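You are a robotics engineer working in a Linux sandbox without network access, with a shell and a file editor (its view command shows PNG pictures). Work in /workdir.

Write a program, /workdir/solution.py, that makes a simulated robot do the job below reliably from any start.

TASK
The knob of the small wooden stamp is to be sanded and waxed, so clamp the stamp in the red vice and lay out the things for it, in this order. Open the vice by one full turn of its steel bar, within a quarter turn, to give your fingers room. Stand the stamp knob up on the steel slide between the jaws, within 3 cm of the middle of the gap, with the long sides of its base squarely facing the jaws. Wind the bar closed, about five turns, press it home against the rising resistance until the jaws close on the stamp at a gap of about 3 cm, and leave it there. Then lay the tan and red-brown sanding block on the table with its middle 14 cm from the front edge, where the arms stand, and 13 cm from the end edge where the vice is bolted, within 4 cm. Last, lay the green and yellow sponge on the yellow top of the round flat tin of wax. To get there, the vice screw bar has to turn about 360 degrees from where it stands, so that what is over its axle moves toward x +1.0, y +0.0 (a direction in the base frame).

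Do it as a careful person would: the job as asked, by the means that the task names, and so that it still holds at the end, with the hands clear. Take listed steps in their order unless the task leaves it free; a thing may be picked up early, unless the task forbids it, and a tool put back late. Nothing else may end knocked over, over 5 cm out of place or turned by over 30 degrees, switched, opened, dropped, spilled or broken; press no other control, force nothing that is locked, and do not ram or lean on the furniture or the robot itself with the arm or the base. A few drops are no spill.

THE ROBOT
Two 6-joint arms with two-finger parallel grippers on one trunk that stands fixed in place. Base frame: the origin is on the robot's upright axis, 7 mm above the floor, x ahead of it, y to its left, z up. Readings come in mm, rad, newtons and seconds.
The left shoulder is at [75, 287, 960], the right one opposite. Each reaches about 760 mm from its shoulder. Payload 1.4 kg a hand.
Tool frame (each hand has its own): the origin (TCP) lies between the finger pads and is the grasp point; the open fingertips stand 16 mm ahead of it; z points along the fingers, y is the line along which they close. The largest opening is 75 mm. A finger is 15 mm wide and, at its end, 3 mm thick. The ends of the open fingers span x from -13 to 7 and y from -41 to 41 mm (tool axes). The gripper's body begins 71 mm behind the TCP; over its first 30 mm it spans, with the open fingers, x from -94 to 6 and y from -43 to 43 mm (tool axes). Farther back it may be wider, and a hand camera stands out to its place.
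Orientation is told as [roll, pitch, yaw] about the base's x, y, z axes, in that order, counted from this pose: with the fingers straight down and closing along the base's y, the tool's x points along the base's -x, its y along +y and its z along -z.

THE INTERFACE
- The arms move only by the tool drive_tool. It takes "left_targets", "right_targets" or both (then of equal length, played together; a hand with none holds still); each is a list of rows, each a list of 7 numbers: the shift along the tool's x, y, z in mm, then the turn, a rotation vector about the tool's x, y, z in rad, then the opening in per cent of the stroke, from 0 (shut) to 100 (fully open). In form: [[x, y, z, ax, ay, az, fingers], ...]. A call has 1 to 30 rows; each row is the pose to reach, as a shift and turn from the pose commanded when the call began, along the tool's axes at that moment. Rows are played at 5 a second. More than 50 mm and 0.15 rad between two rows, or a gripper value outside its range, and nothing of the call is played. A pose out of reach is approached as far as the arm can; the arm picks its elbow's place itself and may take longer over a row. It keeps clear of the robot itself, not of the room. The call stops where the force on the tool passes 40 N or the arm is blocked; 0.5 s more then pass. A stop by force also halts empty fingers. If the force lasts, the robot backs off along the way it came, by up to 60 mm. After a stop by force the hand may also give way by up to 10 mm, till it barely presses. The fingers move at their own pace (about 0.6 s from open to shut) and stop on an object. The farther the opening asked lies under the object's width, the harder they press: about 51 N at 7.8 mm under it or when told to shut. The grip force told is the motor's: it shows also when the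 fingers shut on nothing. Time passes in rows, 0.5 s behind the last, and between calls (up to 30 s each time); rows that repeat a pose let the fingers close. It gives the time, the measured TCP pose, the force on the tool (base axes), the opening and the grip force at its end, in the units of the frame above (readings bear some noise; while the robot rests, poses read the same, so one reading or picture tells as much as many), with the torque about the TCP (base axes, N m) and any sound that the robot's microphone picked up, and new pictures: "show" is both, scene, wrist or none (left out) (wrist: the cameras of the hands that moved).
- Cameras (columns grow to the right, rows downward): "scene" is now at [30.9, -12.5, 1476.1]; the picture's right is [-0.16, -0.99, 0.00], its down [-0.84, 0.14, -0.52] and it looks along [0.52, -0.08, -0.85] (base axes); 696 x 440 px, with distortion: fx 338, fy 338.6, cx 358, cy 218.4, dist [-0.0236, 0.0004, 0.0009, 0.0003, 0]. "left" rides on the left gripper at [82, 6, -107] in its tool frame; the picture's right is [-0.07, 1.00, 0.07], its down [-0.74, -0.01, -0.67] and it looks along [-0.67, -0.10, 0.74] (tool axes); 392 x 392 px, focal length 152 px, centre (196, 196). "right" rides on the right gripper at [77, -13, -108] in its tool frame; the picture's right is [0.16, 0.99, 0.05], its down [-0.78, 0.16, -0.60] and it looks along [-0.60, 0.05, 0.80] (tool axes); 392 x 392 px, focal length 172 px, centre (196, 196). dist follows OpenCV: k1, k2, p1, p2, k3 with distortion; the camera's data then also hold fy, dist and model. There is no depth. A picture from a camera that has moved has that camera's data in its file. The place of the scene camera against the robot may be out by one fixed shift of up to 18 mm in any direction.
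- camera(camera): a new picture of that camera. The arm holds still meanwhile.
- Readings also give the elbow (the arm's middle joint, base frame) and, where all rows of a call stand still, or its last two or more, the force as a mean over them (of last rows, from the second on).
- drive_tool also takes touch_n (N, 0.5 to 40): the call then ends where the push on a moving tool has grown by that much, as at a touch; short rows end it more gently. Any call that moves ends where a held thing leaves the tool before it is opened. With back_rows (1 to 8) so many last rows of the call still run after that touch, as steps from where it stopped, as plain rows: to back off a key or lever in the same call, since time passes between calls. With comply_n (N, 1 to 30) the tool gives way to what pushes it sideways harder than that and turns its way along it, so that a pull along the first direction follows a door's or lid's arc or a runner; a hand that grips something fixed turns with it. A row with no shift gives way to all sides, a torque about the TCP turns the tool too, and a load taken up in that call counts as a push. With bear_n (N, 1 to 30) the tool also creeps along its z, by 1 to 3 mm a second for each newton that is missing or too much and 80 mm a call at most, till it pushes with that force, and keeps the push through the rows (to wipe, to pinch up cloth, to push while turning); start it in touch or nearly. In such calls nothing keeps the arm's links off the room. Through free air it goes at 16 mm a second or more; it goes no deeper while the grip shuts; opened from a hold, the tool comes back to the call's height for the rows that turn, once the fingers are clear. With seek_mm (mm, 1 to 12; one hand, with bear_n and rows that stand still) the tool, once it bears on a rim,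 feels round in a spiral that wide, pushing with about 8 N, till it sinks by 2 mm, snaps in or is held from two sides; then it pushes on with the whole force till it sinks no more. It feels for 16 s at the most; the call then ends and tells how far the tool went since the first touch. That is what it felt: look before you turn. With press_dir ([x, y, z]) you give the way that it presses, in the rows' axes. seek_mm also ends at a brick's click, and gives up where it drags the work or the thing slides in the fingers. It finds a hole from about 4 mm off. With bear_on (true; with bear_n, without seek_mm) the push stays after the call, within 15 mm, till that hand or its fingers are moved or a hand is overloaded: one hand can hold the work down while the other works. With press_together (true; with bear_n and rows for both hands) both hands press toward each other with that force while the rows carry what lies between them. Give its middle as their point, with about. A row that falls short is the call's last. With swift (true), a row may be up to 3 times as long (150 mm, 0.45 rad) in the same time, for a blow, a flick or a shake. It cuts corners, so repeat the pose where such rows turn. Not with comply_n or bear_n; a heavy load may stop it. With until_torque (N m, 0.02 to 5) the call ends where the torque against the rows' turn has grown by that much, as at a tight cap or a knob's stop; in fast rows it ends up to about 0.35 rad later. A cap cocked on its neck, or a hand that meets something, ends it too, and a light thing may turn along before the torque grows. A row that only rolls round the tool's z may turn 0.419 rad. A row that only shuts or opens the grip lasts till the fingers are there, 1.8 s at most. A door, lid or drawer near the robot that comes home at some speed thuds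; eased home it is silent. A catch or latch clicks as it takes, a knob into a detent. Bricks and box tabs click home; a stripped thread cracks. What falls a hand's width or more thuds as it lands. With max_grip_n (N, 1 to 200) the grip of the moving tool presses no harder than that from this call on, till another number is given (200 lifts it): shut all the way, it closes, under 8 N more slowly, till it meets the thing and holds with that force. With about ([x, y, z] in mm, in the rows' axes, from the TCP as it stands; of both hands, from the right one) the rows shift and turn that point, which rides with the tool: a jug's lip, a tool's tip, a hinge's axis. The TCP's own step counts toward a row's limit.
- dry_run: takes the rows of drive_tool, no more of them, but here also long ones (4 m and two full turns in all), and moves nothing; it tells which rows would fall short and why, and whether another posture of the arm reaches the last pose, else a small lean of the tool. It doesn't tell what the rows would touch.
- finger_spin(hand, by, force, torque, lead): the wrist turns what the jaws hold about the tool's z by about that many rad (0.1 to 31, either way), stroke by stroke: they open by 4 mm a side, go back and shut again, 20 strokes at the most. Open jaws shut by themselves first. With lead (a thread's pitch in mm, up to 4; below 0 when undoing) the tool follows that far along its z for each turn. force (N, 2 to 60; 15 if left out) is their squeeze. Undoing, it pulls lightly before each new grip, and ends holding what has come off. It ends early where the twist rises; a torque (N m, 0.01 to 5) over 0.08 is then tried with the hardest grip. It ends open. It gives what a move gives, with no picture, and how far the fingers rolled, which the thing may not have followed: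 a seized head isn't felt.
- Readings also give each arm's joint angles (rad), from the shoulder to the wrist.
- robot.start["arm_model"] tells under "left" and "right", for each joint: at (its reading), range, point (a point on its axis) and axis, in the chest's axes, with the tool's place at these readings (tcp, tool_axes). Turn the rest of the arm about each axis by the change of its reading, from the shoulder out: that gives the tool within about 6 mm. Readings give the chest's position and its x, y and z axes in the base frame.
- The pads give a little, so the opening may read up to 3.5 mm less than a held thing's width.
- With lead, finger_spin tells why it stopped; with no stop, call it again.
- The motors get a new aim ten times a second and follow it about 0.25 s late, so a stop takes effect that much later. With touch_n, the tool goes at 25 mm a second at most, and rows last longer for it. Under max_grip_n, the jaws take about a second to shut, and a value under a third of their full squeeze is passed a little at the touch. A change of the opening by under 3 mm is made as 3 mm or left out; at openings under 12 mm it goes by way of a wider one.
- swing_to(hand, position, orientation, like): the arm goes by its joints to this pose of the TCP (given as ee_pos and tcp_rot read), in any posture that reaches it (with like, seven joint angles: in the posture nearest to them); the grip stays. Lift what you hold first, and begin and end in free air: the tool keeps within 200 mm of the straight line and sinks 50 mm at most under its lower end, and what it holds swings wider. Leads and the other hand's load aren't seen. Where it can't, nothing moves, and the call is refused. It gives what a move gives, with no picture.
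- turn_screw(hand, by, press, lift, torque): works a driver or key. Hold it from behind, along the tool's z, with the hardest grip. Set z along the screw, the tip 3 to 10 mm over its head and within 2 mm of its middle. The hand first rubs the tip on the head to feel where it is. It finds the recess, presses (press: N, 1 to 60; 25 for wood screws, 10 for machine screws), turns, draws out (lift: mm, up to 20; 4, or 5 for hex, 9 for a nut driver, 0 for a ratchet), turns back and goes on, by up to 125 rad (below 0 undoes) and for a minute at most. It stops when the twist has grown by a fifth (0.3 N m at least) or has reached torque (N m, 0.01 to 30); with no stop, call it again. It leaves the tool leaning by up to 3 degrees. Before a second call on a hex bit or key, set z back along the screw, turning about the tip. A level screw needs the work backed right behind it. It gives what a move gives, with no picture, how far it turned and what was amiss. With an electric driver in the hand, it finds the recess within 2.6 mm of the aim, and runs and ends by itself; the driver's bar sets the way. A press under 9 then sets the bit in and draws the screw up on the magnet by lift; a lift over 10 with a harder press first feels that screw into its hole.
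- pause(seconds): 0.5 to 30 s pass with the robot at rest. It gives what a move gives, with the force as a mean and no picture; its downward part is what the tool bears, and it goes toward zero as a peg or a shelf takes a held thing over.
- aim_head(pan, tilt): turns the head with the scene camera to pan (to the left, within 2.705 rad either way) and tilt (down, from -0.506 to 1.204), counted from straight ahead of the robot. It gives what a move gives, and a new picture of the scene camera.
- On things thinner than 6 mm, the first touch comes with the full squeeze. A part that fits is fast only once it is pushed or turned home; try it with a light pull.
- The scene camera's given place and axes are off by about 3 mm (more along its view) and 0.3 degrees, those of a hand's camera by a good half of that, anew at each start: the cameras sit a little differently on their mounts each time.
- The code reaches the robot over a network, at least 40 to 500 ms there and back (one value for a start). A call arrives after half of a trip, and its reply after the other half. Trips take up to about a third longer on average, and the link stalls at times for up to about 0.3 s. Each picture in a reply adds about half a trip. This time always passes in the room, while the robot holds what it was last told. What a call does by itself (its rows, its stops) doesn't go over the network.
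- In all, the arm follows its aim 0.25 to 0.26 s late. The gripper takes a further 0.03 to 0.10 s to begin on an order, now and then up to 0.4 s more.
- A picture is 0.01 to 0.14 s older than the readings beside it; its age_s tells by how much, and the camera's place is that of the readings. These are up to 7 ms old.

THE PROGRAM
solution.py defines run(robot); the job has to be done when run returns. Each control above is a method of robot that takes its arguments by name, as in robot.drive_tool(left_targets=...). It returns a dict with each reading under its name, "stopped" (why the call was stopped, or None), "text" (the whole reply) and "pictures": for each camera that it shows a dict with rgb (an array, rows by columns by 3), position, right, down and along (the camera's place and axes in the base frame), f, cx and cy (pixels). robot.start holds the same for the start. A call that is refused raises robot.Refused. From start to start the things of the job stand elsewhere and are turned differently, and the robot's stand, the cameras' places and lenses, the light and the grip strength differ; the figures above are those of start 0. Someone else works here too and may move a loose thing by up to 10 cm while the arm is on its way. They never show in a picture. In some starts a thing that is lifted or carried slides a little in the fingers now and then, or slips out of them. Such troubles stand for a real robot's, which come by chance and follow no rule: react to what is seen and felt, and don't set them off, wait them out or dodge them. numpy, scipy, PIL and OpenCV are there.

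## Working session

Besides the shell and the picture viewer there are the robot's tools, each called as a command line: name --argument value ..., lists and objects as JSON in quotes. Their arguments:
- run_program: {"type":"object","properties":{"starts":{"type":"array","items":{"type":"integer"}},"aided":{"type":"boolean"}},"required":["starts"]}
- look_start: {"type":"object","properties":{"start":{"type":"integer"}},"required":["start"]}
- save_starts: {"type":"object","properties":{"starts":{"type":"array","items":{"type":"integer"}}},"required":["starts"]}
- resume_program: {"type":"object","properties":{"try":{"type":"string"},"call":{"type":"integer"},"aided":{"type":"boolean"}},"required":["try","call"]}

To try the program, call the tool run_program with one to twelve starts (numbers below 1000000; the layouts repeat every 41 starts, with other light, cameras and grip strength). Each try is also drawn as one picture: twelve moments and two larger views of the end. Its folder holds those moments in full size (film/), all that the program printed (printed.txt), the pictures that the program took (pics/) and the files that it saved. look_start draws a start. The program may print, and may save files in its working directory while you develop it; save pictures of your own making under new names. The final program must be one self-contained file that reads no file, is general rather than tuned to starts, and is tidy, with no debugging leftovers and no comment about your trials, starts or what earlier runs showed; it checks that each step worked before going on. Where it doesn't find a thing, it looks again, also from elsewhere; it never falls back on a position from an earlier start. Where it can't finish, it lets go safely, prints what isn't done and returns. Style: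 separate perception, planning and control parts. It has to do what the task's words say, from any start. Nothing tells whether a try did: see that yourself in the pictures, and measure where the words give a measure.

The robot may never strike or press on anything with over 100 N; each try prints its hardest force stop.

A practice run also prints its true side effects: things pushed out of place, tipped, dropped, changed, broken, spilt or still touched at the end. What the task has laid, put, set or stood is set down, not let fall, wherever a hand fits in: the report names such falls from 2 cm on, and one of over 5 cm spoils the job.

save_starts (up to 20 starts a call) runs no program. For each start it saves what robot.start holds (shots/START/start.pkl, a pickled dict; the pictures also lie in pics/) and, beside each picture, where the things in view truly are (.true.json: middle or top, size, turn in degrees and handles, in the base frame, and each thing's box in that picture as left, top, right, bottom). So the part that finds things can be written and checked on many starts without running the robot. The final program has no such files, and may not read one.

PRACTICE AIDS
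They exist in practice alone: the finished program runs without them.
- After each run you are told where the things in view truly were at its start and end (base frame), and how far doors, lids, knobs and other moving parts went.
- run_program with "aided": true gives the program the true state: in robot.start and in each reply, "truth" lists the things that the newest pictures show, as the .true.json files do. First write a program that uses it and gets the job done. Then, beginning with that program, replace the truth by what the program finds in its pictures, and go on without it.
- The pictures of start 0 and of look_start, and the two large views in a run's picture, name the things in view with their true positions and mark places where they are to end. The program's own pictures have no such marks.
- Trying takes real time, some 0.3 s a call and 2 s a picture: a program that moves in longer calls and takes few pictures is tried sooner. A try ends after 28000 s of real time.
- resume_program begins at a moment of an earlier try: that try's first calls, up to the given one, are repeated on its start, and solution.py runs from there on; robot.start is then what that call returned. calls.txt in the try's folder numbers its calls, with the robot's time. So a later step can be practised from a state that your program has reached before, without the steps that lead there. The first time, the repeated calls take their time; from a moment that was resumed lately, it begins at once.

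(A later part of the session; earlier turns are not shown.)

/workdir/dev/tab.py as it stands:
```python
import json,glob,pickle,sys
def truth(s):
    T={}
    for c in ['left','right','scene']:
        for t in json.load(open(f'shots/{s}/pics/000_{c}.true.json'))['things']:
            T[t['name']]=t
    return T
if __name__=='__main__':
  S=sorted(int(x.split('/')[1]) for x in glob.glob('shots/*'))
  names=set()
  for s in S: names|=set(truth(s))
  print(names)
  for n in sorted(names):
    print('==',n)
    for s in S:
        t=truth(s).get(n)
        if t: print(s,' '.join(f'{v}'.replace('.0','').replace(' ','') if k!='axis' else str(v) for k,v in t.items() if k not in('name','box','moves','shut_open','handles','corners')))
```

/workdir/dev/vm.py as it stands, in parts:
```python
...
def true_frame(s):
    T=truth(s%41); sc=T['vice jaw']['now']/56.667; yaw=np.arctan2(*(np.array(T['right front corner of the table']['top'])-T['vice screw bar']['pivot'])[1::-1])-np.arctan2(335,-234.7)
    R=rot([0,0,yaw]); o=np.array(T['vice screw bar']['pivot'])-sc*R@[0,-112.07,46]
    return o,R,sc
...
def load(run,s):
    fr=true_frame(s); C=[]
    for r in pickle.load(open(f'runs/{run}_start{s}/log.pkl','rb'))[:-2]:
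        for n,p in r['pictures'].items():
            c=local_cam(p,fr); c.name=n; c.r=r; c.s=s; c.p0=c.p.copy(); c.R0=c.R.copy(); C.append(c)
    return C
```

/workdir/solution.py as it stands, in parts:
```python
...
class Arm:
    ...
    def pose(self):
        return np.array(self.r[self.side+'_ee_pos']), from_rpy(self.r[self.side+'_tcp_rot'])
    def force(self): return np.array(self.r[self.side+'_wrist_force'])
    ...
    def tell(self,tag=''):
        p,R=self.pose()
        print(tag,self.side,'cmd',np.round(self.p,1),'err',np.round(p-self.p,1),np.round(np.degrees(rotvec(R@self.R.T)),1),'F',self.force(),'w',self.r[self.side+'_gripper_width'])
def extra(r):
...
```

View /workdir/pics/m.png

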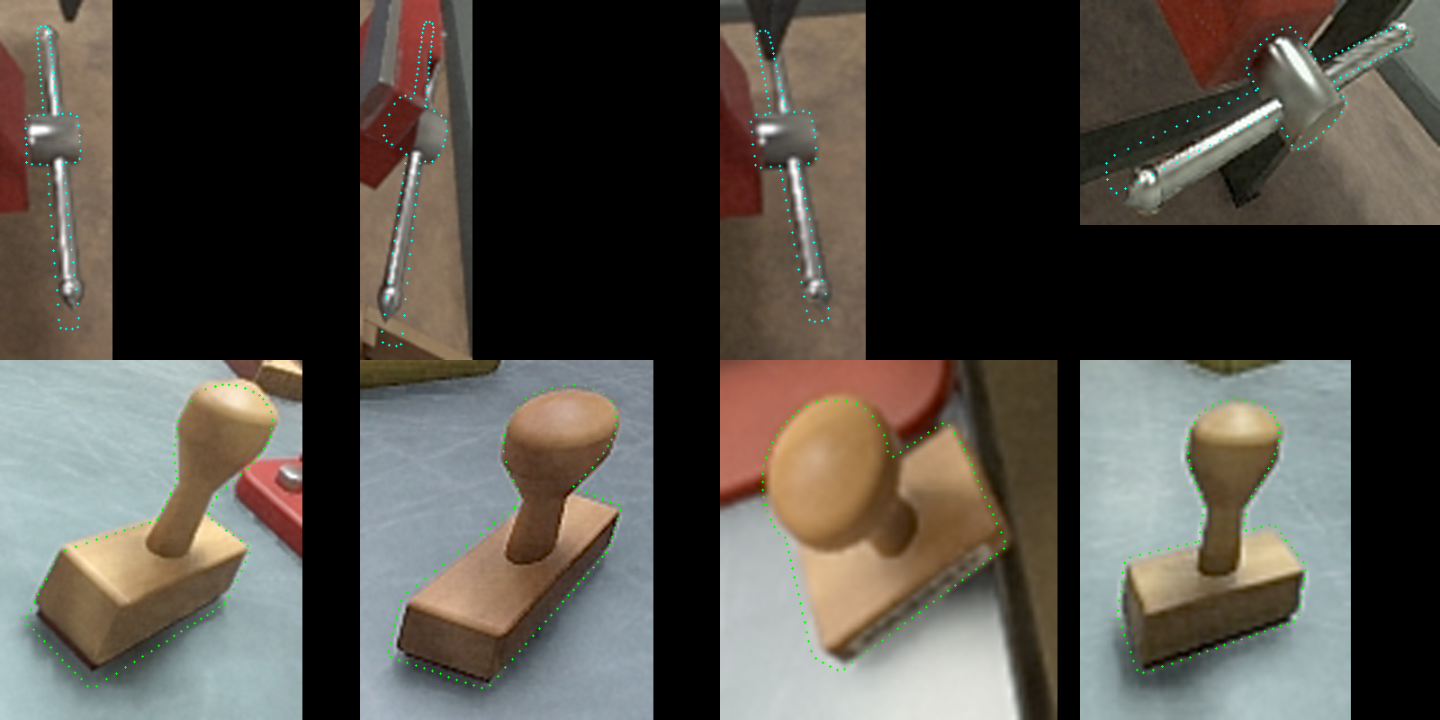

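```bash
cd /workdir; mkdir -p dev/src
cat > dev/build.sh <<'E'
#!/bin/bash
cd /workdir
python3 - "$@" <<'P'
import glob,sys
src='\n\n\n'.join(open(f).read().strip('\n') for f in sorted(glob.glob('dev/src/*.py')))+'\n'
open('dev/sol.py','w').write(src)
open('solution.py','w').write(src+''.join('\n\n'+open(f).read() for f in sys.argv[1:]))
compile(open('solution.py').read(),'solution.py','exec')
P
E
chmod +x dev/build.sh
cat > dev/src/10_geometry.py <<'E'
"""Clamp the stamp in the vice, then lay out the sanding block and the sponge.

Parts: geometry, shapes, perception, planning, control, and the job itself.
Lengths are in mm and angles in rad, in the base frame unless said otherwise.
"""
import copy
import itertools
import math
from dataclasses import dataclass, field, replace

import cv2
import numpy as np
from scipy.optimize import least_squares
from scipy.spatial import ConvexHull
from scipy.spatial.transform import Rotation


class Failure(Exception):
    """A step of the job can't be done."""


# ======================================================================================
# Geometry
# ======================================================================================

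DEG = math.pi / 180
UP = np.array([0.0, 0.0, 1.0])
FINGERS_DOWN = np.diag([-1.0, 1.0, -1.0])
norm = np.linalg.norm


def unit(v):
    return np.asarray(v, float) / norm(v)


def rot(vector):
    return cv2.Rodrigues(np.asarray(vector, float))[0]


def rotvec(R):
    return Rotation.from_matrix(R).as_rotvec()


def level(heading):
    """The horizontal unit vector with this heading."""
    return np.array([math.cos(heading), math.sin(heading), 0.0])


def heading_of(v):
    return math.atan2(v[1], v[0])


def wrap(angle, period=2 * math.pi):
    return (angle + period / 2) % period - period / 2


def tool_axes(heading, lean, roll=0.0):
    """Axes of a tool that leans from straight down toward a heading, rolled about itself."""
    return rot(UP * heading) @ rot([0, -lean, 0]) @ FINGERS_DOWN @ rot(UP * roll)


class Kinematics:
    """One arm. Joints: heading, shoulder, elbow, wrist pitch, wrist yaw, roll.

    Joint angles are always the motors' readings. `offset` and `shift`, found by
    calibration, lead from them to where the arm truly is.
    """

    STUB, UPPER, FORE, BEND, WRIST, HAND, CRANK = 20.0, 264.0, 252.2, 0.2402, 74.0, 166.4, 44.0
    LOW = np.array([-2.58, -1.535, 0.3, -1.535, -1.535, -2.059])
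    HIGH = np.array([2.58, 2.059, 3.054, 1.535, 1.535, 2.059])

    def __init__(self, side):
        self.side = side
        self.sign = 1.0 if side == "left" else -1.0
        self.mount = np.array([60.0, 300.0 * self.sign, 960.0])
        self.offset = np.zeros(6)
        self.shift = np.zeros(3)

    def angles(self, reply):
        a, s = reply[self.side + "_joint angles"], self.sign
        return np.array([-s * a[0], a[1], a[3], a[4], s * (a[5] - math.pi / 2), -s * a[6]])

    def links(self, q):
        """Places of shoulder, elbow, both wrist joints and the TCP, and the tool's axes."""
        q = q + self.offset
        out = level(q[0])
        pitch = q[1] + q[2] + q[3]
        points = [self.mount + self.shift + self.STUB * out]
        for length, a in ((self.UPPER, q[1]), (self.FORE, q[1] + q[2] - self.BEND),
                          (self.WRIST, pitch)):
            points.append(points[-1] + length * (math.sin(a) * out + math.cos(a) * UP))
        R = rot(UP * q[0]) @ rot([0, pitch, 0]) @ rot([-q[4], 0, 0]) @ rot(UP * q[5])
        points.append(points[-1] + R @ [self.CRANK, 0, self.HAND])
        return np.array(points), R

    def pose(self, q):
        points, R = self.links(q)
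        return points[-1], R

    def solve(self, p, R):
        """Joint angles for a tool pose, and the reach that is left over (mm)."""
        z = R[:, 2]
        wrist = p - self.HAND * z - self.CRANK * R[:, 0] - self.mount - self.shift
        heading = heading_of(wrist)
        out = level(heading)
        yaw = math.asin(max(-1.0, min(1.0, z[1] * out[0] - z[0] * out[1])))
        pitch = math.atan2(z @ out, z[2]) % (2 * math.pi)
        r = wrist @ out - self.STUB - self.WRIST * math.sin(pitch)
        h = wrist[2] - self.WRIST * math.cos(pitch)
        a, b, span = self.UPPER, self.FORE, math.hypot(r, h)
        bend = math.acos(max(-1.0, min(0.99, (span ** 2 - a * a - b * b) / (2 * a * b))))
        shoulder = math.atan2(r, h) - math.atan2(b * math.sin(bend), a + b * math.cos(bend))
        elbow = bend + self.BEND
        unrolled = out * math.cos(pitch) - UP * math.sin(pitch)
        roll = math.atan2(-unrolled @ R[:, 1], unrolled @ R[:, 0])
        q = np.array([heading, shoulder, elbow, pitch - shoulder - elbow, yaw, roll])
        return q - self.offset, a + b - span

    def reach(self, p, R, spare=10.0, margin=0.1):
        """Joint angles for a tool pose, or None if it isn't comfortably in range."""
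        q, left = self.solve(p, R)
        inside = (q > self.LOW + margin).all() and (q < self.HIGH - margin).all()
        return q if inside and left >= spare else None
E
cat > dev/src/20_shapes.py <<'E'
# ======================================================================================
# Shapes: every thing is a list of convex parts, each given by its corners
# ======================================================================================

STROKE = 75.0                              # widest opening of the fingers
FINGERTIP = np.array([0.0, 0.0, 16.0])     # tool frame
HAND_CAMERA = np.array([83.0, 0.0, -110.0])


def box(xs, ys, zs):
    return np.array(list(itertools.product(xs, ys, zs)), float)


def prism(half_width, profile):
    return np.array([[x, y, z] for x in (-half_width, half_width) for y, z in profile], float)


def ring(radius, n):
    a = np.arange(n) * 2 * math.pi / n
    return radius * np.stack([np.cos(a), np.sin(a)], 1)


def lathe(profile, n=16):
    return np.array([[x, y, z] for radius, z in profile for x, y in ring(radius, n)])


def rod(a, b, radius, n=10):
    a, b = np.asarray(a, float), np.asarray(b, float)
    rim = ring(radius, n) @ np.linalg.svd((b - a)[None])[2][1:]
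    return np.vstack([a + rim, b + rim])


def hand_parts(p, R, opening):
    """The two fingers and the gripper's body, a little oversize."""
    finger = np.vstack([box((-14, 8), (-2, 4), (18,)), box((-84, 9), (-2, 31), (-50, -71))])
    finger[:, 1] += opening / 2
    parts = finger, finger * [1, -1, 1], box((-94, 9), (-52, 52), (-190, -66))
    return [p + part @ R.T for part in parts]


@dataclass
class Vice:
    """The vice, whose frame also serves the table it is bolted to.

    Its axes: u along the jaws, away from the table's front edge; v along the screw,
    from the bar toward the table; w up. The origin lies at table height under the
    fixed jaw's face. Local lengths are nominal; `scale` makes them true.
    """

    origin: np.ndarray
    yaw: float
    scale: float
    gap: float = 57.0       # between the jaws, nominal
    bar: float = 0.0        # how far the bar's front end is raised; raising it opens

    PITCH, AXLE, BAR_OUT, BAR_HALF = 6.0, 46.0, 71.6, 85.0
    SLIDE_TOP, JAW_TOP = 60.0, 124.0
    RED_PARTS = 6

    @property
    def axes(self):
        return rot(UP * self.yaw)

    @property
    def table_z(self):
        return self.origin[2]

    @property
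    def hub(self):
        return self.world([0, -self.gap - self.BAR_OUT, self.AXLE])

    def world(self, local):
        return self.origin + self.scale * np.asarray(local, float) @ self.axes.T

    def local(self, points):
        return (points - self.origin) @ self.axes / self.scale

    def spoke(self, angle):
        """The direction from the hub to a point raised by this angle from the front."""
        return self.axes @ [-math.cos(angle), 0, math.sin(angle)]

    def parts(self):
        """The red castings, then the steel: two jaw plates, slide, hub and bar."""
        g = -self.gap
        foot = [[su * (66 + x), middle + sv * y, w] for su in (-1, 1)
                for sv, middle in ((-1, 11.3), (1, 103.2))
                for x, y in ring(18.4, 12)[:4] for w in (0, 12.2)]
        local = [
            foot,
            prism(37.8, [(11, 12.2), (116.8, 12.2), (115.6, 66.4), (52.3, 76.4), (11, 76.4)]),
            prism(37.8, [(11, 76.4), (52.3, 76.4), (36.2, 124.6), (11, 124.6)]),
            box((-70.5, 70.5), (8.6, 25.6), (97.3, 123.6)),
            box((-70.5, 70.5), (g - 8.6, g - 25.6), (97.3, 123.6)),
            prism(35.4, [(g - 8.1, 29.8), (g - 55.5, 29.8), (g - 55.8, 65.4),
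                         (g - 32.8, 124.3), (g - 8.1, 124.3)]),
            box((-70.5, 70.5), (0, 8.6), (101.3, 123.3)),
            box((-70.5, 70.5), (g, g - 8.6), (101.3, 123.3)),
            box((-21.5, 21.5), (11, g - 8.1), (27.8, 59.2)),
            lathe([(14.2, g - 55.5), (14.2, g - 86)], 12)[:, [0, 2, 1]] + [0, 0, self.AXLE],
        ]
        arm = self.spoke(self.bar) * self.BAR_HALF * self.scale
        return [self.world(part) for part in local] + [rod(self.hub - arm, self.hub + arm, 4.5)]
E
cat > dev/src/30_vision.py <<'E'
# ======================================================================================
# Perception: cameras and the fitting of shapes to coloured outlines
# ======================================================================================

class View:
    """A picture, its camera's pose and lens, and the robot's parts that may block it."""

    def __init__(self, picture):
        self.rgb = np.asarray(picture["rgb"]).astype(np.float32)
        self.p = np.array(picture["position"], float)
        u, _, vt = np.linalg.svd(np.array([picture[k] for k in ("right", "down", "along")]).T)
        self.R = u @ vt
        self.f = np.array([picture["f"], picture.get("fy", picture["f"])], float)
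        self.centre = np.array([picture["cx"], picture["cy"]], float) - 0.5
        self.dist = np.array(picture.get("dist", np.zeros(5)), float)
        self.size = np.array(self.rgb.shape[1::-1])
        self.blockers = []
        self.scores = {}

    def distort(self, xy):
        if not self.dist.any():
            return xy
        k1, k2, p1, p2, k3 = self.dist
        x, y = xy[..., 0], xy[..., 1]
        r2 = np.minimum(x * x + y * y, 4.0)
        k = 1 + r2 * (k1 + r2 * (k2 + r2 * k3))
        return np.stack([x * k + 2 * p1 * x * y + p2 * (r2 + 2 * x * x),
                         y * k + p1 * (r2 + 2 * y * y) + 2 * p2 * x * y], -1)

    def project(self, points):
        c = (np.asarray(points, float) - self.p) @ self.R
        return self.distort(c[..., :2] / np.maximum(c[..., 2:], 5.0)) * self.f + self.centre

    def rays(self, pixels):
        target = (np.asarray(pixels, float) - self.centre) / self.f
        xy = target.copy()
        for _ in range(5):
            xy += target - self.distort(xy)
        d = np.concatenate([xy, np.ones_like(xy[..., :1])], -1) @ self.R.T
        return d / norm(d, axis=-1, keepdims=True)

    def at_height(self, pixels, z):
        d = self.rays(pixels)
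        return self.p + d * (z - self.p[2]) / np.minimum(d[..., 2:], -1e-3)

    def frames(self, points, border=5):
        px = self.project(points)
        ahead = (points - self.p) @ self.R[:, 2] > 10
        return ahead & (px > border).all(-1) & (px < self.size - 1 - border).all(-1)

    def score(self, colour):
        """How well each pixel matches a colour, from 0 to 1."""
        if colour not in self.scores:
            channels = np.moveaxis(cv2.GaussianBlur(self.rgb, (0, 0), 0.7), -1, 0)
            self.scores[colour] = colour(*channels).astype(np.float32)
        return self.scores[colour]


def ramp(x, low, high):
    return np.clip((x - low) / (high - low), 0, 1)


def sample(image, pixels):
    px = np.asarray(pixels, np.float32)
    return cv2.remap(image, px[..., 0], px[..., 1], cv2.INTER_LINEAR,
                     borderMode=cv2.BORDER_REPLICATE)


def first_hit(origin, rays, parts):
    """For each ray, the index of the convex part that it meets first, or -1."""
    nearest, which = np.full(len(rays), np.inf), np.full(len(rays), -1)
    for i, part in enumerate(parts):
        planes = np.unique(np.round(ConvexHull(part).equations, 7), axis=0)
        slope, height = rays @ planes[:, :3].T, planes[:, :3] @ origin + planes[:, 3]
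        t = -height / np.where(np.abs(slope) < 1e-12, 1e-12, slope)
        enter = np.where(slope < 0, t, 0).max(1)
        leave = np.where(slope >= 0, t, np.inf).min(1)
        hit = (enter < leave) & (enter < nearest)
        nearest[hit], which[hit] = enter[hit], i
    return which


def silhouette(view, parts):
    mask = np.zeros(view.rgb.shape[:2], np.uint8)
    for part in parts:
        px = np.clip(view.project(part), -2000, 2000) * 8
        cv2.fillConvexPoly(mask, cv2.convexHull(px.astype(np.int32)), 1, shift=3)
    return mask


def outline(view, parts, coloured, blockers):
    """Points where the first `coloured` parts border on anything else in a view.

    Returns them as weights on the parts' corners, with their outward picture normals.
    """
    corners = np.vstack(parts)
    px = view.project(corners)
    weights, normals, start = [], [], 0
    for part in parts:
        own = px[start:start + len(part)].astype(np.float32)
        hull = start + cv2.convexHull(own, returnPoints=False).ravel()
        start += len(part)
        for a, b in zip(hull, np.roll(hull, -1)):
            dx, dy = px[b] - px[a]
            length = math.hypot(dx, dy)
            n = min(int(length / 2.5 + 0.7), 50)
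            for t in (np.arange(n) + 0.5) / max(n, 1):
                weights.append(np.zeros(len(corners)))
                weights[-1][[a, b]] = 1 - t, t
                normals.append([dy / length, -dx / length])
    weights, normals = np.reshape(weights, (-1, len(corners))), np.reshape(normals, (-1, 2))
    points = weights @ corners
    probes = view.project(points) + np.array([-1.5, -0.05, 0.05, 1.5])[:, None, None] * normals
    kinds = np.array([1] * coloured + [0] * (len(parts) - coloured) + [2] * len(blockers) + [0])
    hits = first_hit(view.p, view.rays(probes.reshape(-1, 2)), [*parts, *blockers])
    deep, inner, outer, beyond = kinds[hits].reshape(4, -1)
    keep = (deep == inner) & (outer == beyond) & (inner + outer == 1) & view.frames(points)
    return weights[keep], (normals * np.where(inner == 1, 1, -1)[:, None])[keep]


def find_edges(view, colour, pixels, normals, reach):
    """Where the colour ends along each normal, and whether it does so clearly."""
    steps = np.arange(-reach - 2, reach + 2.01, 0.5)
    line = sample(view.score(colour), pixels[:, None] + steps[:, None] * normals[:, None])
    total = np.cumsum(np.pad(line, ((0, 0), (1, 0))), 1)
    i = np.arange(4, len(steps) - 4)
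    fall = (total[:, i] - total[:, i - 4] - total[:, i + 5] + total[:, i + 1]) / 4
    best = np.argmax(fall * (1 - 0.4 * (steps[i] / reach) ** 2), 1)
    at = steps[i][best]
    for _ in range(2):
        across = (at[:, None] + np.linspace(-2, 2, 21))[..., None] * normals[:, None]
        rgb = sample(view.rgb, pixels[:, None] + across)
        rgb -= rgb[:, -3:].mean(1, keepdims=True)
        step = rgb[:, :3].mean(1, keepdims=True)
        inside = np.clip((rgb * step).sum(2) / ((step * step).sum(2) + 1e-6), 0, 1)
        at = at + np.clip((inside.mean(1) - 0.5) * 4.2, -0.8, 0.8)
    return pixels + at[:, None] * normals, fall[np.arange(len(best)), best] > 0.3


@dataclass
class Fit:
    x: np.ndarray
    covariance: np.ndarray = None
    matched: int = 0        # outline points that lie on an edge of the colour
    quality: float = 0.0    # their share of the visible outline


def fit_shape(views, shape, coloured, colour, start, spread, reaches, blockers=()):
    """Adjust the parameters of `shape(x)` until its outline follows the colour's edges."""
    start = np.asarray(start, float)
    x = start
    for reach in reaches:
        parts = shape(x)
        edges, visible = [], 0
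        for view in views:
            weights, normals = outline(view, parts, coloured, [*view.blockers, *blockers])
            if len(weights):
                pixels = view.project(weights @ np.vstack(parts))
                found, clear = find_edges(view, colour, pixels, normals, reach)
                edges.append((view, weights[clear], found[clear], normals[clear]))
                visible += len(weights)
        if visible < 8:
            return Fit(x)

        def misfit(y):
            corners = np.vstack(shape(y))
            off = [((v.project(w @ corners) - e) * n).sum(1) for v, w, e, n in edges]
            return np.concatenate(off)

        for _ in range(4):
            off = misfit(x)
            J = np.stack([(misfit(x + d) - off) * 1e3 for d in np.diag(spread) * 1e-3], 1)
            trust = 1 / (1 + (off / (reach / 3)) ** 2)
            normal = J.T * trust @ J + np.eye(len(x))
            x = x - spread * np.linalg.solve(normal, J.T @ (trust * off) + (x - start) / spread)
    matched = int((np.abs(misfit(x)) < 1.0).sum())
    return Fit(x, np.linalg.inv(normal) * np.outer(spread, spread), matched, matched / visible)


def best_shift(view, parts, colour, reach):
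    """The picture shift that best lays the parts over the colour, and the overlap's worth."""
    mask = silhouette(view, parts)
    x, y, w, h = cv2.boundingRect(mask)
    if w == 0:
        return np.zeros(2), 0.0
    gain = (view.score(colour) - 0.4) * (1 - silhouette(view, view.blockers))
    window = np.pad(gain, reach)[y:y + h + 2 * reach, x:x + w + 2 * reach]
    worth = cv2.matchTemplate(window, mask[y:y + h, x:x + w].astype(np.float32), cv2.TM_CCORR)
    _, best, _, place = cv2.minMaxLoc(worth)
    return np.array(place, float) - reach, best
E
cat > dev/src/32_vice.py <<'E'
# ======================================================================================
# Perception: the vice, and the calibration of cameras and arms against it
# ======================================================================================

def vice_red(r, g, b):
    return ramp((r - g - np.abs(g - b)) / (r + 12), 0.2, 0.45)


def bench_height(scale):
    """A first guess only: the whole workplace, heights included, has the vice's scale."""
    return 786.0 * scale - 7.0


def find_vice(view):
    """Search a picture of the head camera for the vice; None if it isn't there."""
    red = cv2.morphologyEx((view.score(vice_red) > 0.7).astype(np.uint8), cv2.MORPH_OPEN,
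                           np.ones((3, 3), np.uint8))
    _, _, stats, centres = cv2.connectedComponentsWithStats(red)
    areas = stats[1:, cv2.CC_STAT_AREA]
    best, best_quality = None, 0.6
    for blob in [i + 1 for i in np.argsort(-areas)[:4] if areas[i] > 200]:
        guesses = []
        for yaw, scale in itertools.product(np.arange(-90, 91, 10) * DEG, (0.93, 0.98, 1.03, 1.07)):
            vice = Vice(np.zeros(3), yaw, scale)
            body = vice.world([0, 55, 50])
            vice.origin = view.at_height(centres[blob], bench_height(scale) + body[2]) - body
            shift, worth = best_shift(view, vice.parts()[:Vice.RED_PARTS], vice_red, 14)
            vice.origin = view.at_height(view.project(vice.origin) + shift, vice.table_z)
            guesses.append((worth, vice))
        guess = max(guesses, key=lambda g: g[0])[1]

        def placed(x):
            return Vice(np.array([x[0], x[1], bench_height(x[3])]), *x[2:])

        fit = fit_shape([view], lambda x: placed(x).parts()[:-1], Vice.RED_PARTS, vice_red,
                        [*guess.origin[:2], guess.yaw, guess.scale, guess.gap],
                        [30, 30, 0.3, 0.05, 20], (7, 5, 3, 2))
        if fit.quality > best_quality and fit.matched > 60:
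            best, best_quality = placed(fit.x), fit.quality
        if best_quality > 0.8:
            break
    return best


@dataclass
class Sighting:
    """The vice's pose in a camera's own frame, in nominal lengths."""

    place: np.ndarray
    axes: np.ndarray
    covariance: np.ndarray
    gap: float
    gap_error: float
    quality: float

    PIVOT = np.array([0.0, 0.0, 60.0])

    def camera(self, vice):
        """The pose that this gives the camera in the base frame."""
        R = vice.axes @ self.axes.T
        return vice.world(self.PIVOT) - R @ self.place * vice.scale, R


def sight_vice(view, vice, rough=False, gap_spread=3.0, blockers=()):
    """Fit the vice freely to one view; `rough` says that the view's pose may be far off."""
    pivot = vice.world(Sighting.PIVOT)
    start = np.array([0, 0, 0, 0, 0, 0, vice.gap], float)
    if rough:
        shift, _ = best_shift(view, vice.parts()[:Vice.RED_PARTS], vice_red, 40)
        px = view.project(pivot)
        turn = np.cross(view.rays(px), view.rays(px + shift))
        start[:6] = *(np.cross(turn, pivot - view.p) @ view.R), *(turn @ view.R)

    def shape(x):
        turn, place = rot(view.R @ x[3:6]), pivot + view.R @ x[:3]
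        return [place + (part - pivot) @ turn.T for part in replace(vice, gap=x[6]).parts()[:-1]]

    spread = [15] * 3 + [0.08] * 3 if rough else [4] * 3 + [0.02] * 3
    fit = fit_shape([view], shape, Vice.RED_PARTS, vice_red, start, spread + [gap_spread],
                    (12, 9, 6, 4, 3, 2) if rough else (6, 4, 2), [vice.parts()[-1], *blockers])
    if fit.quality < 0.55 or fit.matched < 40:
        return None
    place = ((pivot - view.p) @ view.R + fit.x[:3]) / vice.scale
    return Sighting(place, rot(fit.x[3:6]) @ view.R.T @ vice.axes, fit.covariance[:6, :6],
                    fit.x[6], math.sqrt(fit.covariance[6, 6]), fit.quality)


def find_bar(views, vice):
    """The bar's angle (it repeats every half turn) and how clearly it stands out."""
    angles = np.arange(-90, 90, 2) * DEG
    radii = np.r_[-78:-20:4, 22:80:4] * vice.scale
    spokes = np.array([vice.spoke(a) for a in angles])[:, None]
    points = vice.hub + radii[:, None] * spokes
    evidence, counted = np.zeros(len(angles)), np.full(len(angles), 10.0)
    for view in views:
        sight = points - view.p
        side = np.cross(sight, spokes)
        side /= norm(side, axis=-1, keepdims=True)
        px = view.project(points)
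        half = view.project(points + 4.0 * side) - px
        width = norm(half, axis=-1, keepdims=True) + 1e-6
        rgb = np.log(cv2.GaussianBlur(view.rgb, (0, 0), 0.6) + 15)
        inner, outer = half * np.maximum(1 - 1.2 / width, 0), half * (1 + 1.8 / width)
        sides = [norm(sample(rgb, px + s * inner) - sample(rgb, px + s * outer), axis=-1)
                 for s in (-1, 1)]
        behind = vice.local(view.p)[1] > vice.local(vice.hub)[1]
        parts = vice.parts()[:-1]
        cover = silhouette(view, view.blockers + (parts if behind else parts[-1:]))
        seen = view.frames(points) & (sample(cover, px) == 0)
        evidence += (np.minimum(np.minimum(*sides), 0.6) * seen).sum(1)
        counted += seen.sum(1)
    evidence /= counted
    best = np.argmax(evidence)
    others = np.abs(wrap(angles - angles[best], math.pi)) > 20 * DEG
    return angles[best], evidence[best] / (evidence[others].max() + 1e-6)


class Calibration:
    """Joint estimate of the vice's pose, the head camera's error and the arms' errors."""

    HEAD_SPREAD = [5.0] * 3 + [0.004] * 3
    ARM_SPREAD = [0.025, 0.035, 0.06, 0.06, 0.05, 0.05] + [2.0, 2.0, 4.0] + [1.5] * 3 + [0.003] * 3

    def __init__(self, arms):
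        self.arms = arms
        self.spread = np.array([40, 40, 40, 0.1, 0.05] + self.HEAD_SPREAD + 2 * self.ARM_SPREAD)
        self.x = np.zeros(len(self.spread))
        self.records = []

    def errors(self, camera):
        return self.x[{"scene": slice(5, 11), "left": slice(11, 26), "right": slice(26, 41)}[camera]]

    def mounting(self, camera, reply):
        """The camera's pose as it is read: for a hand's camera, in the tool frame."""
        view = View(reply["pictures"][camera])
        if camera == "scene":
            return None, view.p, view.R
        p, R = read_pose(reply, camera)
        return self.arms[camera].angles(reply), (view.p - p) @ R, R.T @ view.R

    def camera_pose(self, camera, q, place, axes):
        error = self.errors(camera)[-6:]
        p, R = (np.zeros(3), np.eye(3)) if camera == "scene" else self.arms[camera].pose(q)
        return p + R @ (place + error[:3]), R @ axes @ rot(error[3:])

    def view(self, camera, reply):
        """The reply's picture, placed where its camera truly is."""
        view = View(reply["pictures"][camera])
        q, place, axes = self.mounting(camera, reply)
        view.p, view.R = self.camera_pose(camera, q, place, axes)
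        if camera != "scene":
            view.blockers = hand_parts(*self.arms[camera].pose(q), reply[camera + "_gripper_width"])
            return view
        for side, arm in self.arms.items():
            joints, R = arm.links(arm.angles(reply))
            view.blockers += hand_parts(joints[-1], R, reply[side + "_gripper_width"])
            view.blockers += [rod(a - 40 * unit(b - a), b + 40 * unit(b - a), 42)
                              for a, b in zip(joints[:3], joints[1:4])]
            view.blockers += [joints[-1] + box((0, 103), (-22, 22), (-130, -90)) @ R.T]
        view.blockers = [part for part in view.blockers if view.frames(part, -150).any()]
        return view

    def add(self, camera, reply, sighting, vice):
        """Take in one more sighting, and move `vice` and the arms' models to suit them all."""
        lever = np.vstack([np.cross(np.eye(3), sighting.place).T, np.eye(3)])
        wobble = 0.001 if camera == "scene" else 0.004
        covariance = sighting.covariance + np.diag([1, 1, 1, 0, 0, 0]) + wobble ** 2 * lever @ lever.T
        whiten = np.linalg.inv(np.linalg.cholesky(covariance))
        self.records.append((camera, self.mounting(camera, reply), sighting, whiten))
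        before = np.array([*vice.origin, vice.yaw, vice.scale])

        def misfit(scaled):
            self.x = scaled * self.spread
            pose = before + self.x[:5]
            vice.origin, vice.yaw, vice.scale = pose[:3], pose[3], pose[4]
            for side, arm in self.arms.items():
                arm.offset, arm.shift = self.errors(side)[:6], self.errors(side)[6:9]
            pivot, axes = vice.world(Sighting.PIVOT), vice.axes
            off = [scaled, [(vice.table_z - bench_height(vice.scale)) / 8.0]]
            for name, mounting, seen, weight in self.records:
                p, R = self.camera_pose(name, *mounting)
                turn = R.T @ axes @ seen.axes.T
                off.append(weight @ np.r_[(pivot - p) @ R / vice.scale - seen.place,
                                          (turn - turn.T)[[2, 0, 1], [1, 2, 0]] / 2])
            return np.concatenate(off)

        self.x[:5] = 0
        misfit(least_squares(misfit, self.x / self.spread, loss="soft_l1", f_scale=2.0,
                             max_nfev=25).x)


def read_pose(reply, side):
    """The tool's pose as the motors tell it."""
    R = Rotation.from_euler("xyz", reply[side + "_tcp_rot"]).as_matrix() @ FINGERS_DOWN
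    return np.array(reply[side + "_ee_pos"], float), R
E
dev/build.sh; cat > dev/t9.py <<'E'
from sol import *
import pickle,time
from vm import true_frame
np.set_printoptions(suppress=True,precision=1,linewidth=170)
for s in (2,39,36):
    log=pickle.load(open(f'runs/007_start{s}/log.pkl','rb'))[:-2]; o,R,sc=true_frame(s)
    arms={k:Kinematics(k) for k in('left','right')}; cal=Calibration(arms)
    t=time.time(); vice=find_vice(cal.view('scene',log[0]))
    def rep(): return '%s yaw %.2f sc %.3f'%(vice.origin-o,(vice.yaw-heading_of(R[:,0]))/DEG,vice.scale/sc)
    print(s,rep(),vice.gap,time.time()-t); used=[]
    for i in (0,3,6,9,12,15,19,21,23,26):
        r=log[i]; c=list(r['pictures'])[0]; v=cal.view(c,r); t=time.time(); g=sight_vice(v,vice,True); t1=time.time()
        if g is None: print('none',i); continue
        p,Rc=g.camera(vice); cal.add(c,r,g,vice); used.append((c,r))
        print('  ',c,'q %.2f gap %.1f+-%.1f'%(g.quality,g.gap,g.gap_error),'innov',p-v.p,rotvec(Rc@v.R.T)/DEG,rep(),'t %.1f %.1f'%(t1-t,time.time()-t1),'bar',np.array(find_bar([cal.view(c,r)],vice))/[DEG,1])
    print(np.array(find_bar([cal.view(c,r) for c,r in used],vice))/[DEG,1],[a.offset/DEG for a in arms.values()])
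E
python3 dev/t9.py
```

```text
2 [2.6 7.7 4.8] yaw -0.30 sc 0.994 56.8867363487484 0.38278818130493164
   scene q 0.97 gap 57.1+-0.9 innov [15.7  3.8 14.9] [-0.1  1.3 -0.2] [1.9 6.9 4.3] yaw -0.29 sc 0.994 t 0.2 0.0 bar [2.  1.5]
   right q 0.90 gap 56.9+-0.4 innov [ 3.6 13.3  5.8] [-1.7  1.1 -1.8] [-3.1  3.2  2.9] yaw -0.29 sc 0.992 t 0.2 0.1 bar [-80.   1.]
   right q 0.89 gap 56.6+-0.5 innov [-2.4  5.4  2.8] [-0.7  0.8 -0.2] [-0.9 -3.   0.3] yaw 0.01 sc 0.991 t 0.2 0.1 bar [6.  1.8]
   right q 0.89 gap 57.1+-0.6 innov [-0.1 -2.3 -2.3] [ 0.1  0.5 -0. ] [-1.3 -0.2  0.2] yaw -0.07 sc 0.990 t 0.3 0.1 bar [8.  1.1]
   right q 0.92 gap 57.5+-0.6 innov [0.3 1.1 1.9] [-0.8  0.2 -0.2] [-1.9  0.4  0.8] yaw -0.10 sc 0.989 t 0.2 0.1 bar [-24.    1.9]
   right q 0.82 gap 57.6+-0.6 innov [-1.7  0.4 -1.1] [-0.1 -0.6  0. ] [-2.2  1.4  2. ] yaw -0.14 sc 0.989 t 0.2 0.1 bar [-28.    2.3]
   left q 0.92 gap 55.8+-0.3 innov [ 1.6  4.4 -4.1] [-0.8  1.1 -1. ] [-2.4  0.6  2.5] yaw -0.14 sc 0.989 t 0.2 0.2 bar [-16.    1.2]
   left q 0.88 gap 55.7+-1.1 innov [-4.4 -2.2 -1.1] [0.3 0.6 0.7] [-2.9  0.9  2.2] yaw -0.04 sc 0.990 t 0.2 0.3 bar [-20.    2.9]
   left q 0.88 gap 56.2+-0.9 innov [ 0.7 -1.6  0.3] [ 0.2  0.  -0.2] [-2.7  0.4  2.7] yaw -0.07 sc 0.990 t 0.2 0.2 bar [-20.   2.]
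   left q 0.92 gap 56.3+-0.5 innov [1.7 0.7 0.4] [ 0.1  0.1 -0.5] [-3.   1.3  2.8] yaw -0.06 sc 0.990 t 0.3 0.2 bar [-20.    3.6]
[-20.    1.4] [array([ 0.5, -0.1,  0.9, -0.3, -1.9,  0.1]), array([ 1. ,  1.1, -1.3,  1.6, -2.8,  1.6])]
39 [8.4 4.6 0. ] yaw -0.32 sc 1.006 57.252744551944375 0.4502525329589844
   scene q 0.92 gap 57.2+-0.7 innov [ 6.9 -1.3  6.2] [ 0.2  0.6 -0.1] [ 7.   4.6 -0.3] yaw -0.30 sc 1.006 t 0.3 0.0 bar [84.   1.1]
   right q 0.84 gap 57.0+-0.3 innov [2.2 2.3 4.2] [ 1.  -0.1 -0.8] [ 6.2  4.4 -0.9] yaw -0.29 sc 1.005 t 0.3 0.1 bar [-56.   1.]
   right q 0.68 gap 58.8+-1.9 innov [-1.2 -1.2 -3.3] [ 0.5 -0.8 -0.2] [ 8.3  2.7 -1.1] yaw -0.23 sc 1.007 t 0.2 0.1 bar [-4.   1.3]
   right q 0.79 gap 57.2+-0.3 innov [ 2.1 -3.9  2.3] [-0.1 -0.4 -0. ] [ 5.   0.1 -2.1] yaw -0.14 sc 1.007 t 0.3 0.1 bar [-20.   2.]
   right q 0.73 gap 57.5+-0.6 innov [0.1 2.2 3.8] [-0.3  0.7 -0.2] [ 5.9  0.1 -3. ] yaw -0.12 sc 1.006 t 0.3 0.1 bar [-32.   1.]
   right q 0.89 gap 57.0+-0.3 innov [ 1.4 -1.1  1.3] [-0.6 -0.4  0.2] [ 4.8 -0.4 -3.5] yaw -0.14 sc 1.008 t 0.3 0.2 bar [-90.   0.]
   left q 0.75 gap 56.3+-0.7 innov [-16.2  -6.8  -3.9] [-3.3  0.3  3.5] [ 6.2 -1.7 -2.8] yaw -0.31 sc 1.009 t 0.3 0.4 bar [-20.   10.1]
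   left q 0.84 gap 55.7+-0.8 innov [-1.3 -0.4 -0.2] [ 0.  -0.1  0.3] [ 6.4 -1.9 -2.8] yaw -0.33 sc 1.009 t 0.3 0.2 bar [-20.    3.1]
   left q 0.70 gap 56.7+-0.6 innov [-5.8  0.3  0.3] [ 0.6  0.3 -0.1] [ 6.4 -3.  -2.2] yaw -0.37 sc 1.007 t 0.3 0.2 bar [-20.    6.5]
   left q 0.71 gap 56.3+-0.6 innov [-0.6  0.6 -3.2] [-0.1 -0.2 -0.7] [ 7.  -3.5 -1.8] yaw -0.48 sc 1.007 t 0.3 0.3 bar [-30.    1.1]
[-20.    1.4] [array([-1.5, -0.5,  0.8, -2.7,  3. , -4. ]), array([-1.5,  0. ,  0.3, -0.4,  1.1, -0.2])]
36 [12.1 10.4 -2.5] yaw 0.28 sc 1.007 57.544587416222306 0.3701040744781494
   scene q 0.96 gap 57.9+-0.9 innov [ 5.7  7.  10.6] [-0.4  0.7 -0.3] [11.9  9.5 -3. ] yaw 0.34 sc 1.007 t 0.2 0.0 bar [2.  1.5]
   right q 0.64 gap 57.1+-1.2 innov [16.5 11.3 -2.3] [-3.7  1.5  0.4] [-2.4  4.6 -3.9] yaw 0.17 sc 1.001 t 0.2 0.1 bar [-24.    3.4]
   right q 0.82 gap 55.6+-0.8 innov [-2.6  2.1  2.3] [-0.7 -0.9 -0.3] [-2.6  6.9 -3.6] yaw 0.03 sc 1.000 t 0.2 0.1 bar [-12.    1.1]
   right q 0.71 gap 57.3+-0.5 innov [-1.5 -0.1  1.5] [-1.   0.3 -0. ] [-2.9  5.3 -5. ] yaw 0.13 sc 0.999 t 0.2 0.1 bar [-14.    3.9]
   right q 0.76 gap 56.9+-0.4 innov [ 0.1 -4.2  1.3] [-0.1  0.2 -0.6] [-1.7  6.  -5.9] yaw 0.14 sc 0.998 t 0.2 0.1 bar [50.  1.]
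   right q 0.88 gap 56.6+-0.5 innov [3.2 0.2 0.6] [0.5 0.  0.3] [-4.8  5.2 -6.7] yaw 0.14 sc 0.997 t 0.3 0.1 bar [-16.    2.1]
   left q 0.73 gap 57.4+-1.2 innov [  1.4  10.6 -14.4] [ 2.   1.8 -0.1] [-7.1  5.5 -6.4] yaw 0.25 sc 0.996 t 0.3 0.3 bar [-22.   11.9]
   left q 0.78 gap 57.3+-1.2 innov [ 2.5 -2.   1.6] [-0.3 -0.1 -0.3] [-6.5  4.2 -5.2] yaw 0.21 sc 0.995 t 0.2 0.2 bar [-22.    4.2]
   left q 0.84 gap 56.3+-0.5 innov [-2.   2.4 -0.3] [-0.1  0.3 -0.3] [-6.7  4.4 -4.5] yaw 0.20 sc 0.994 t 0.2 0.2 bar [-20.   4.]
   left q 0.76 gap 56.5+-0.3 innov [-1.1  0.2  2.7] [-0.3  1.1 -0.6] [-7.1  4.  -5. ] yaw 0.24 sc 0.993 t 0.2 0.2 bar [-18.    2.3]
[-18.    1.6] [array([ 0.4,  1.7, -0.8,  2.5,  0.1,  1.8]), array([ 1.7,  1.5, -1. ,  2.6, -3.1, -2.8])]
```

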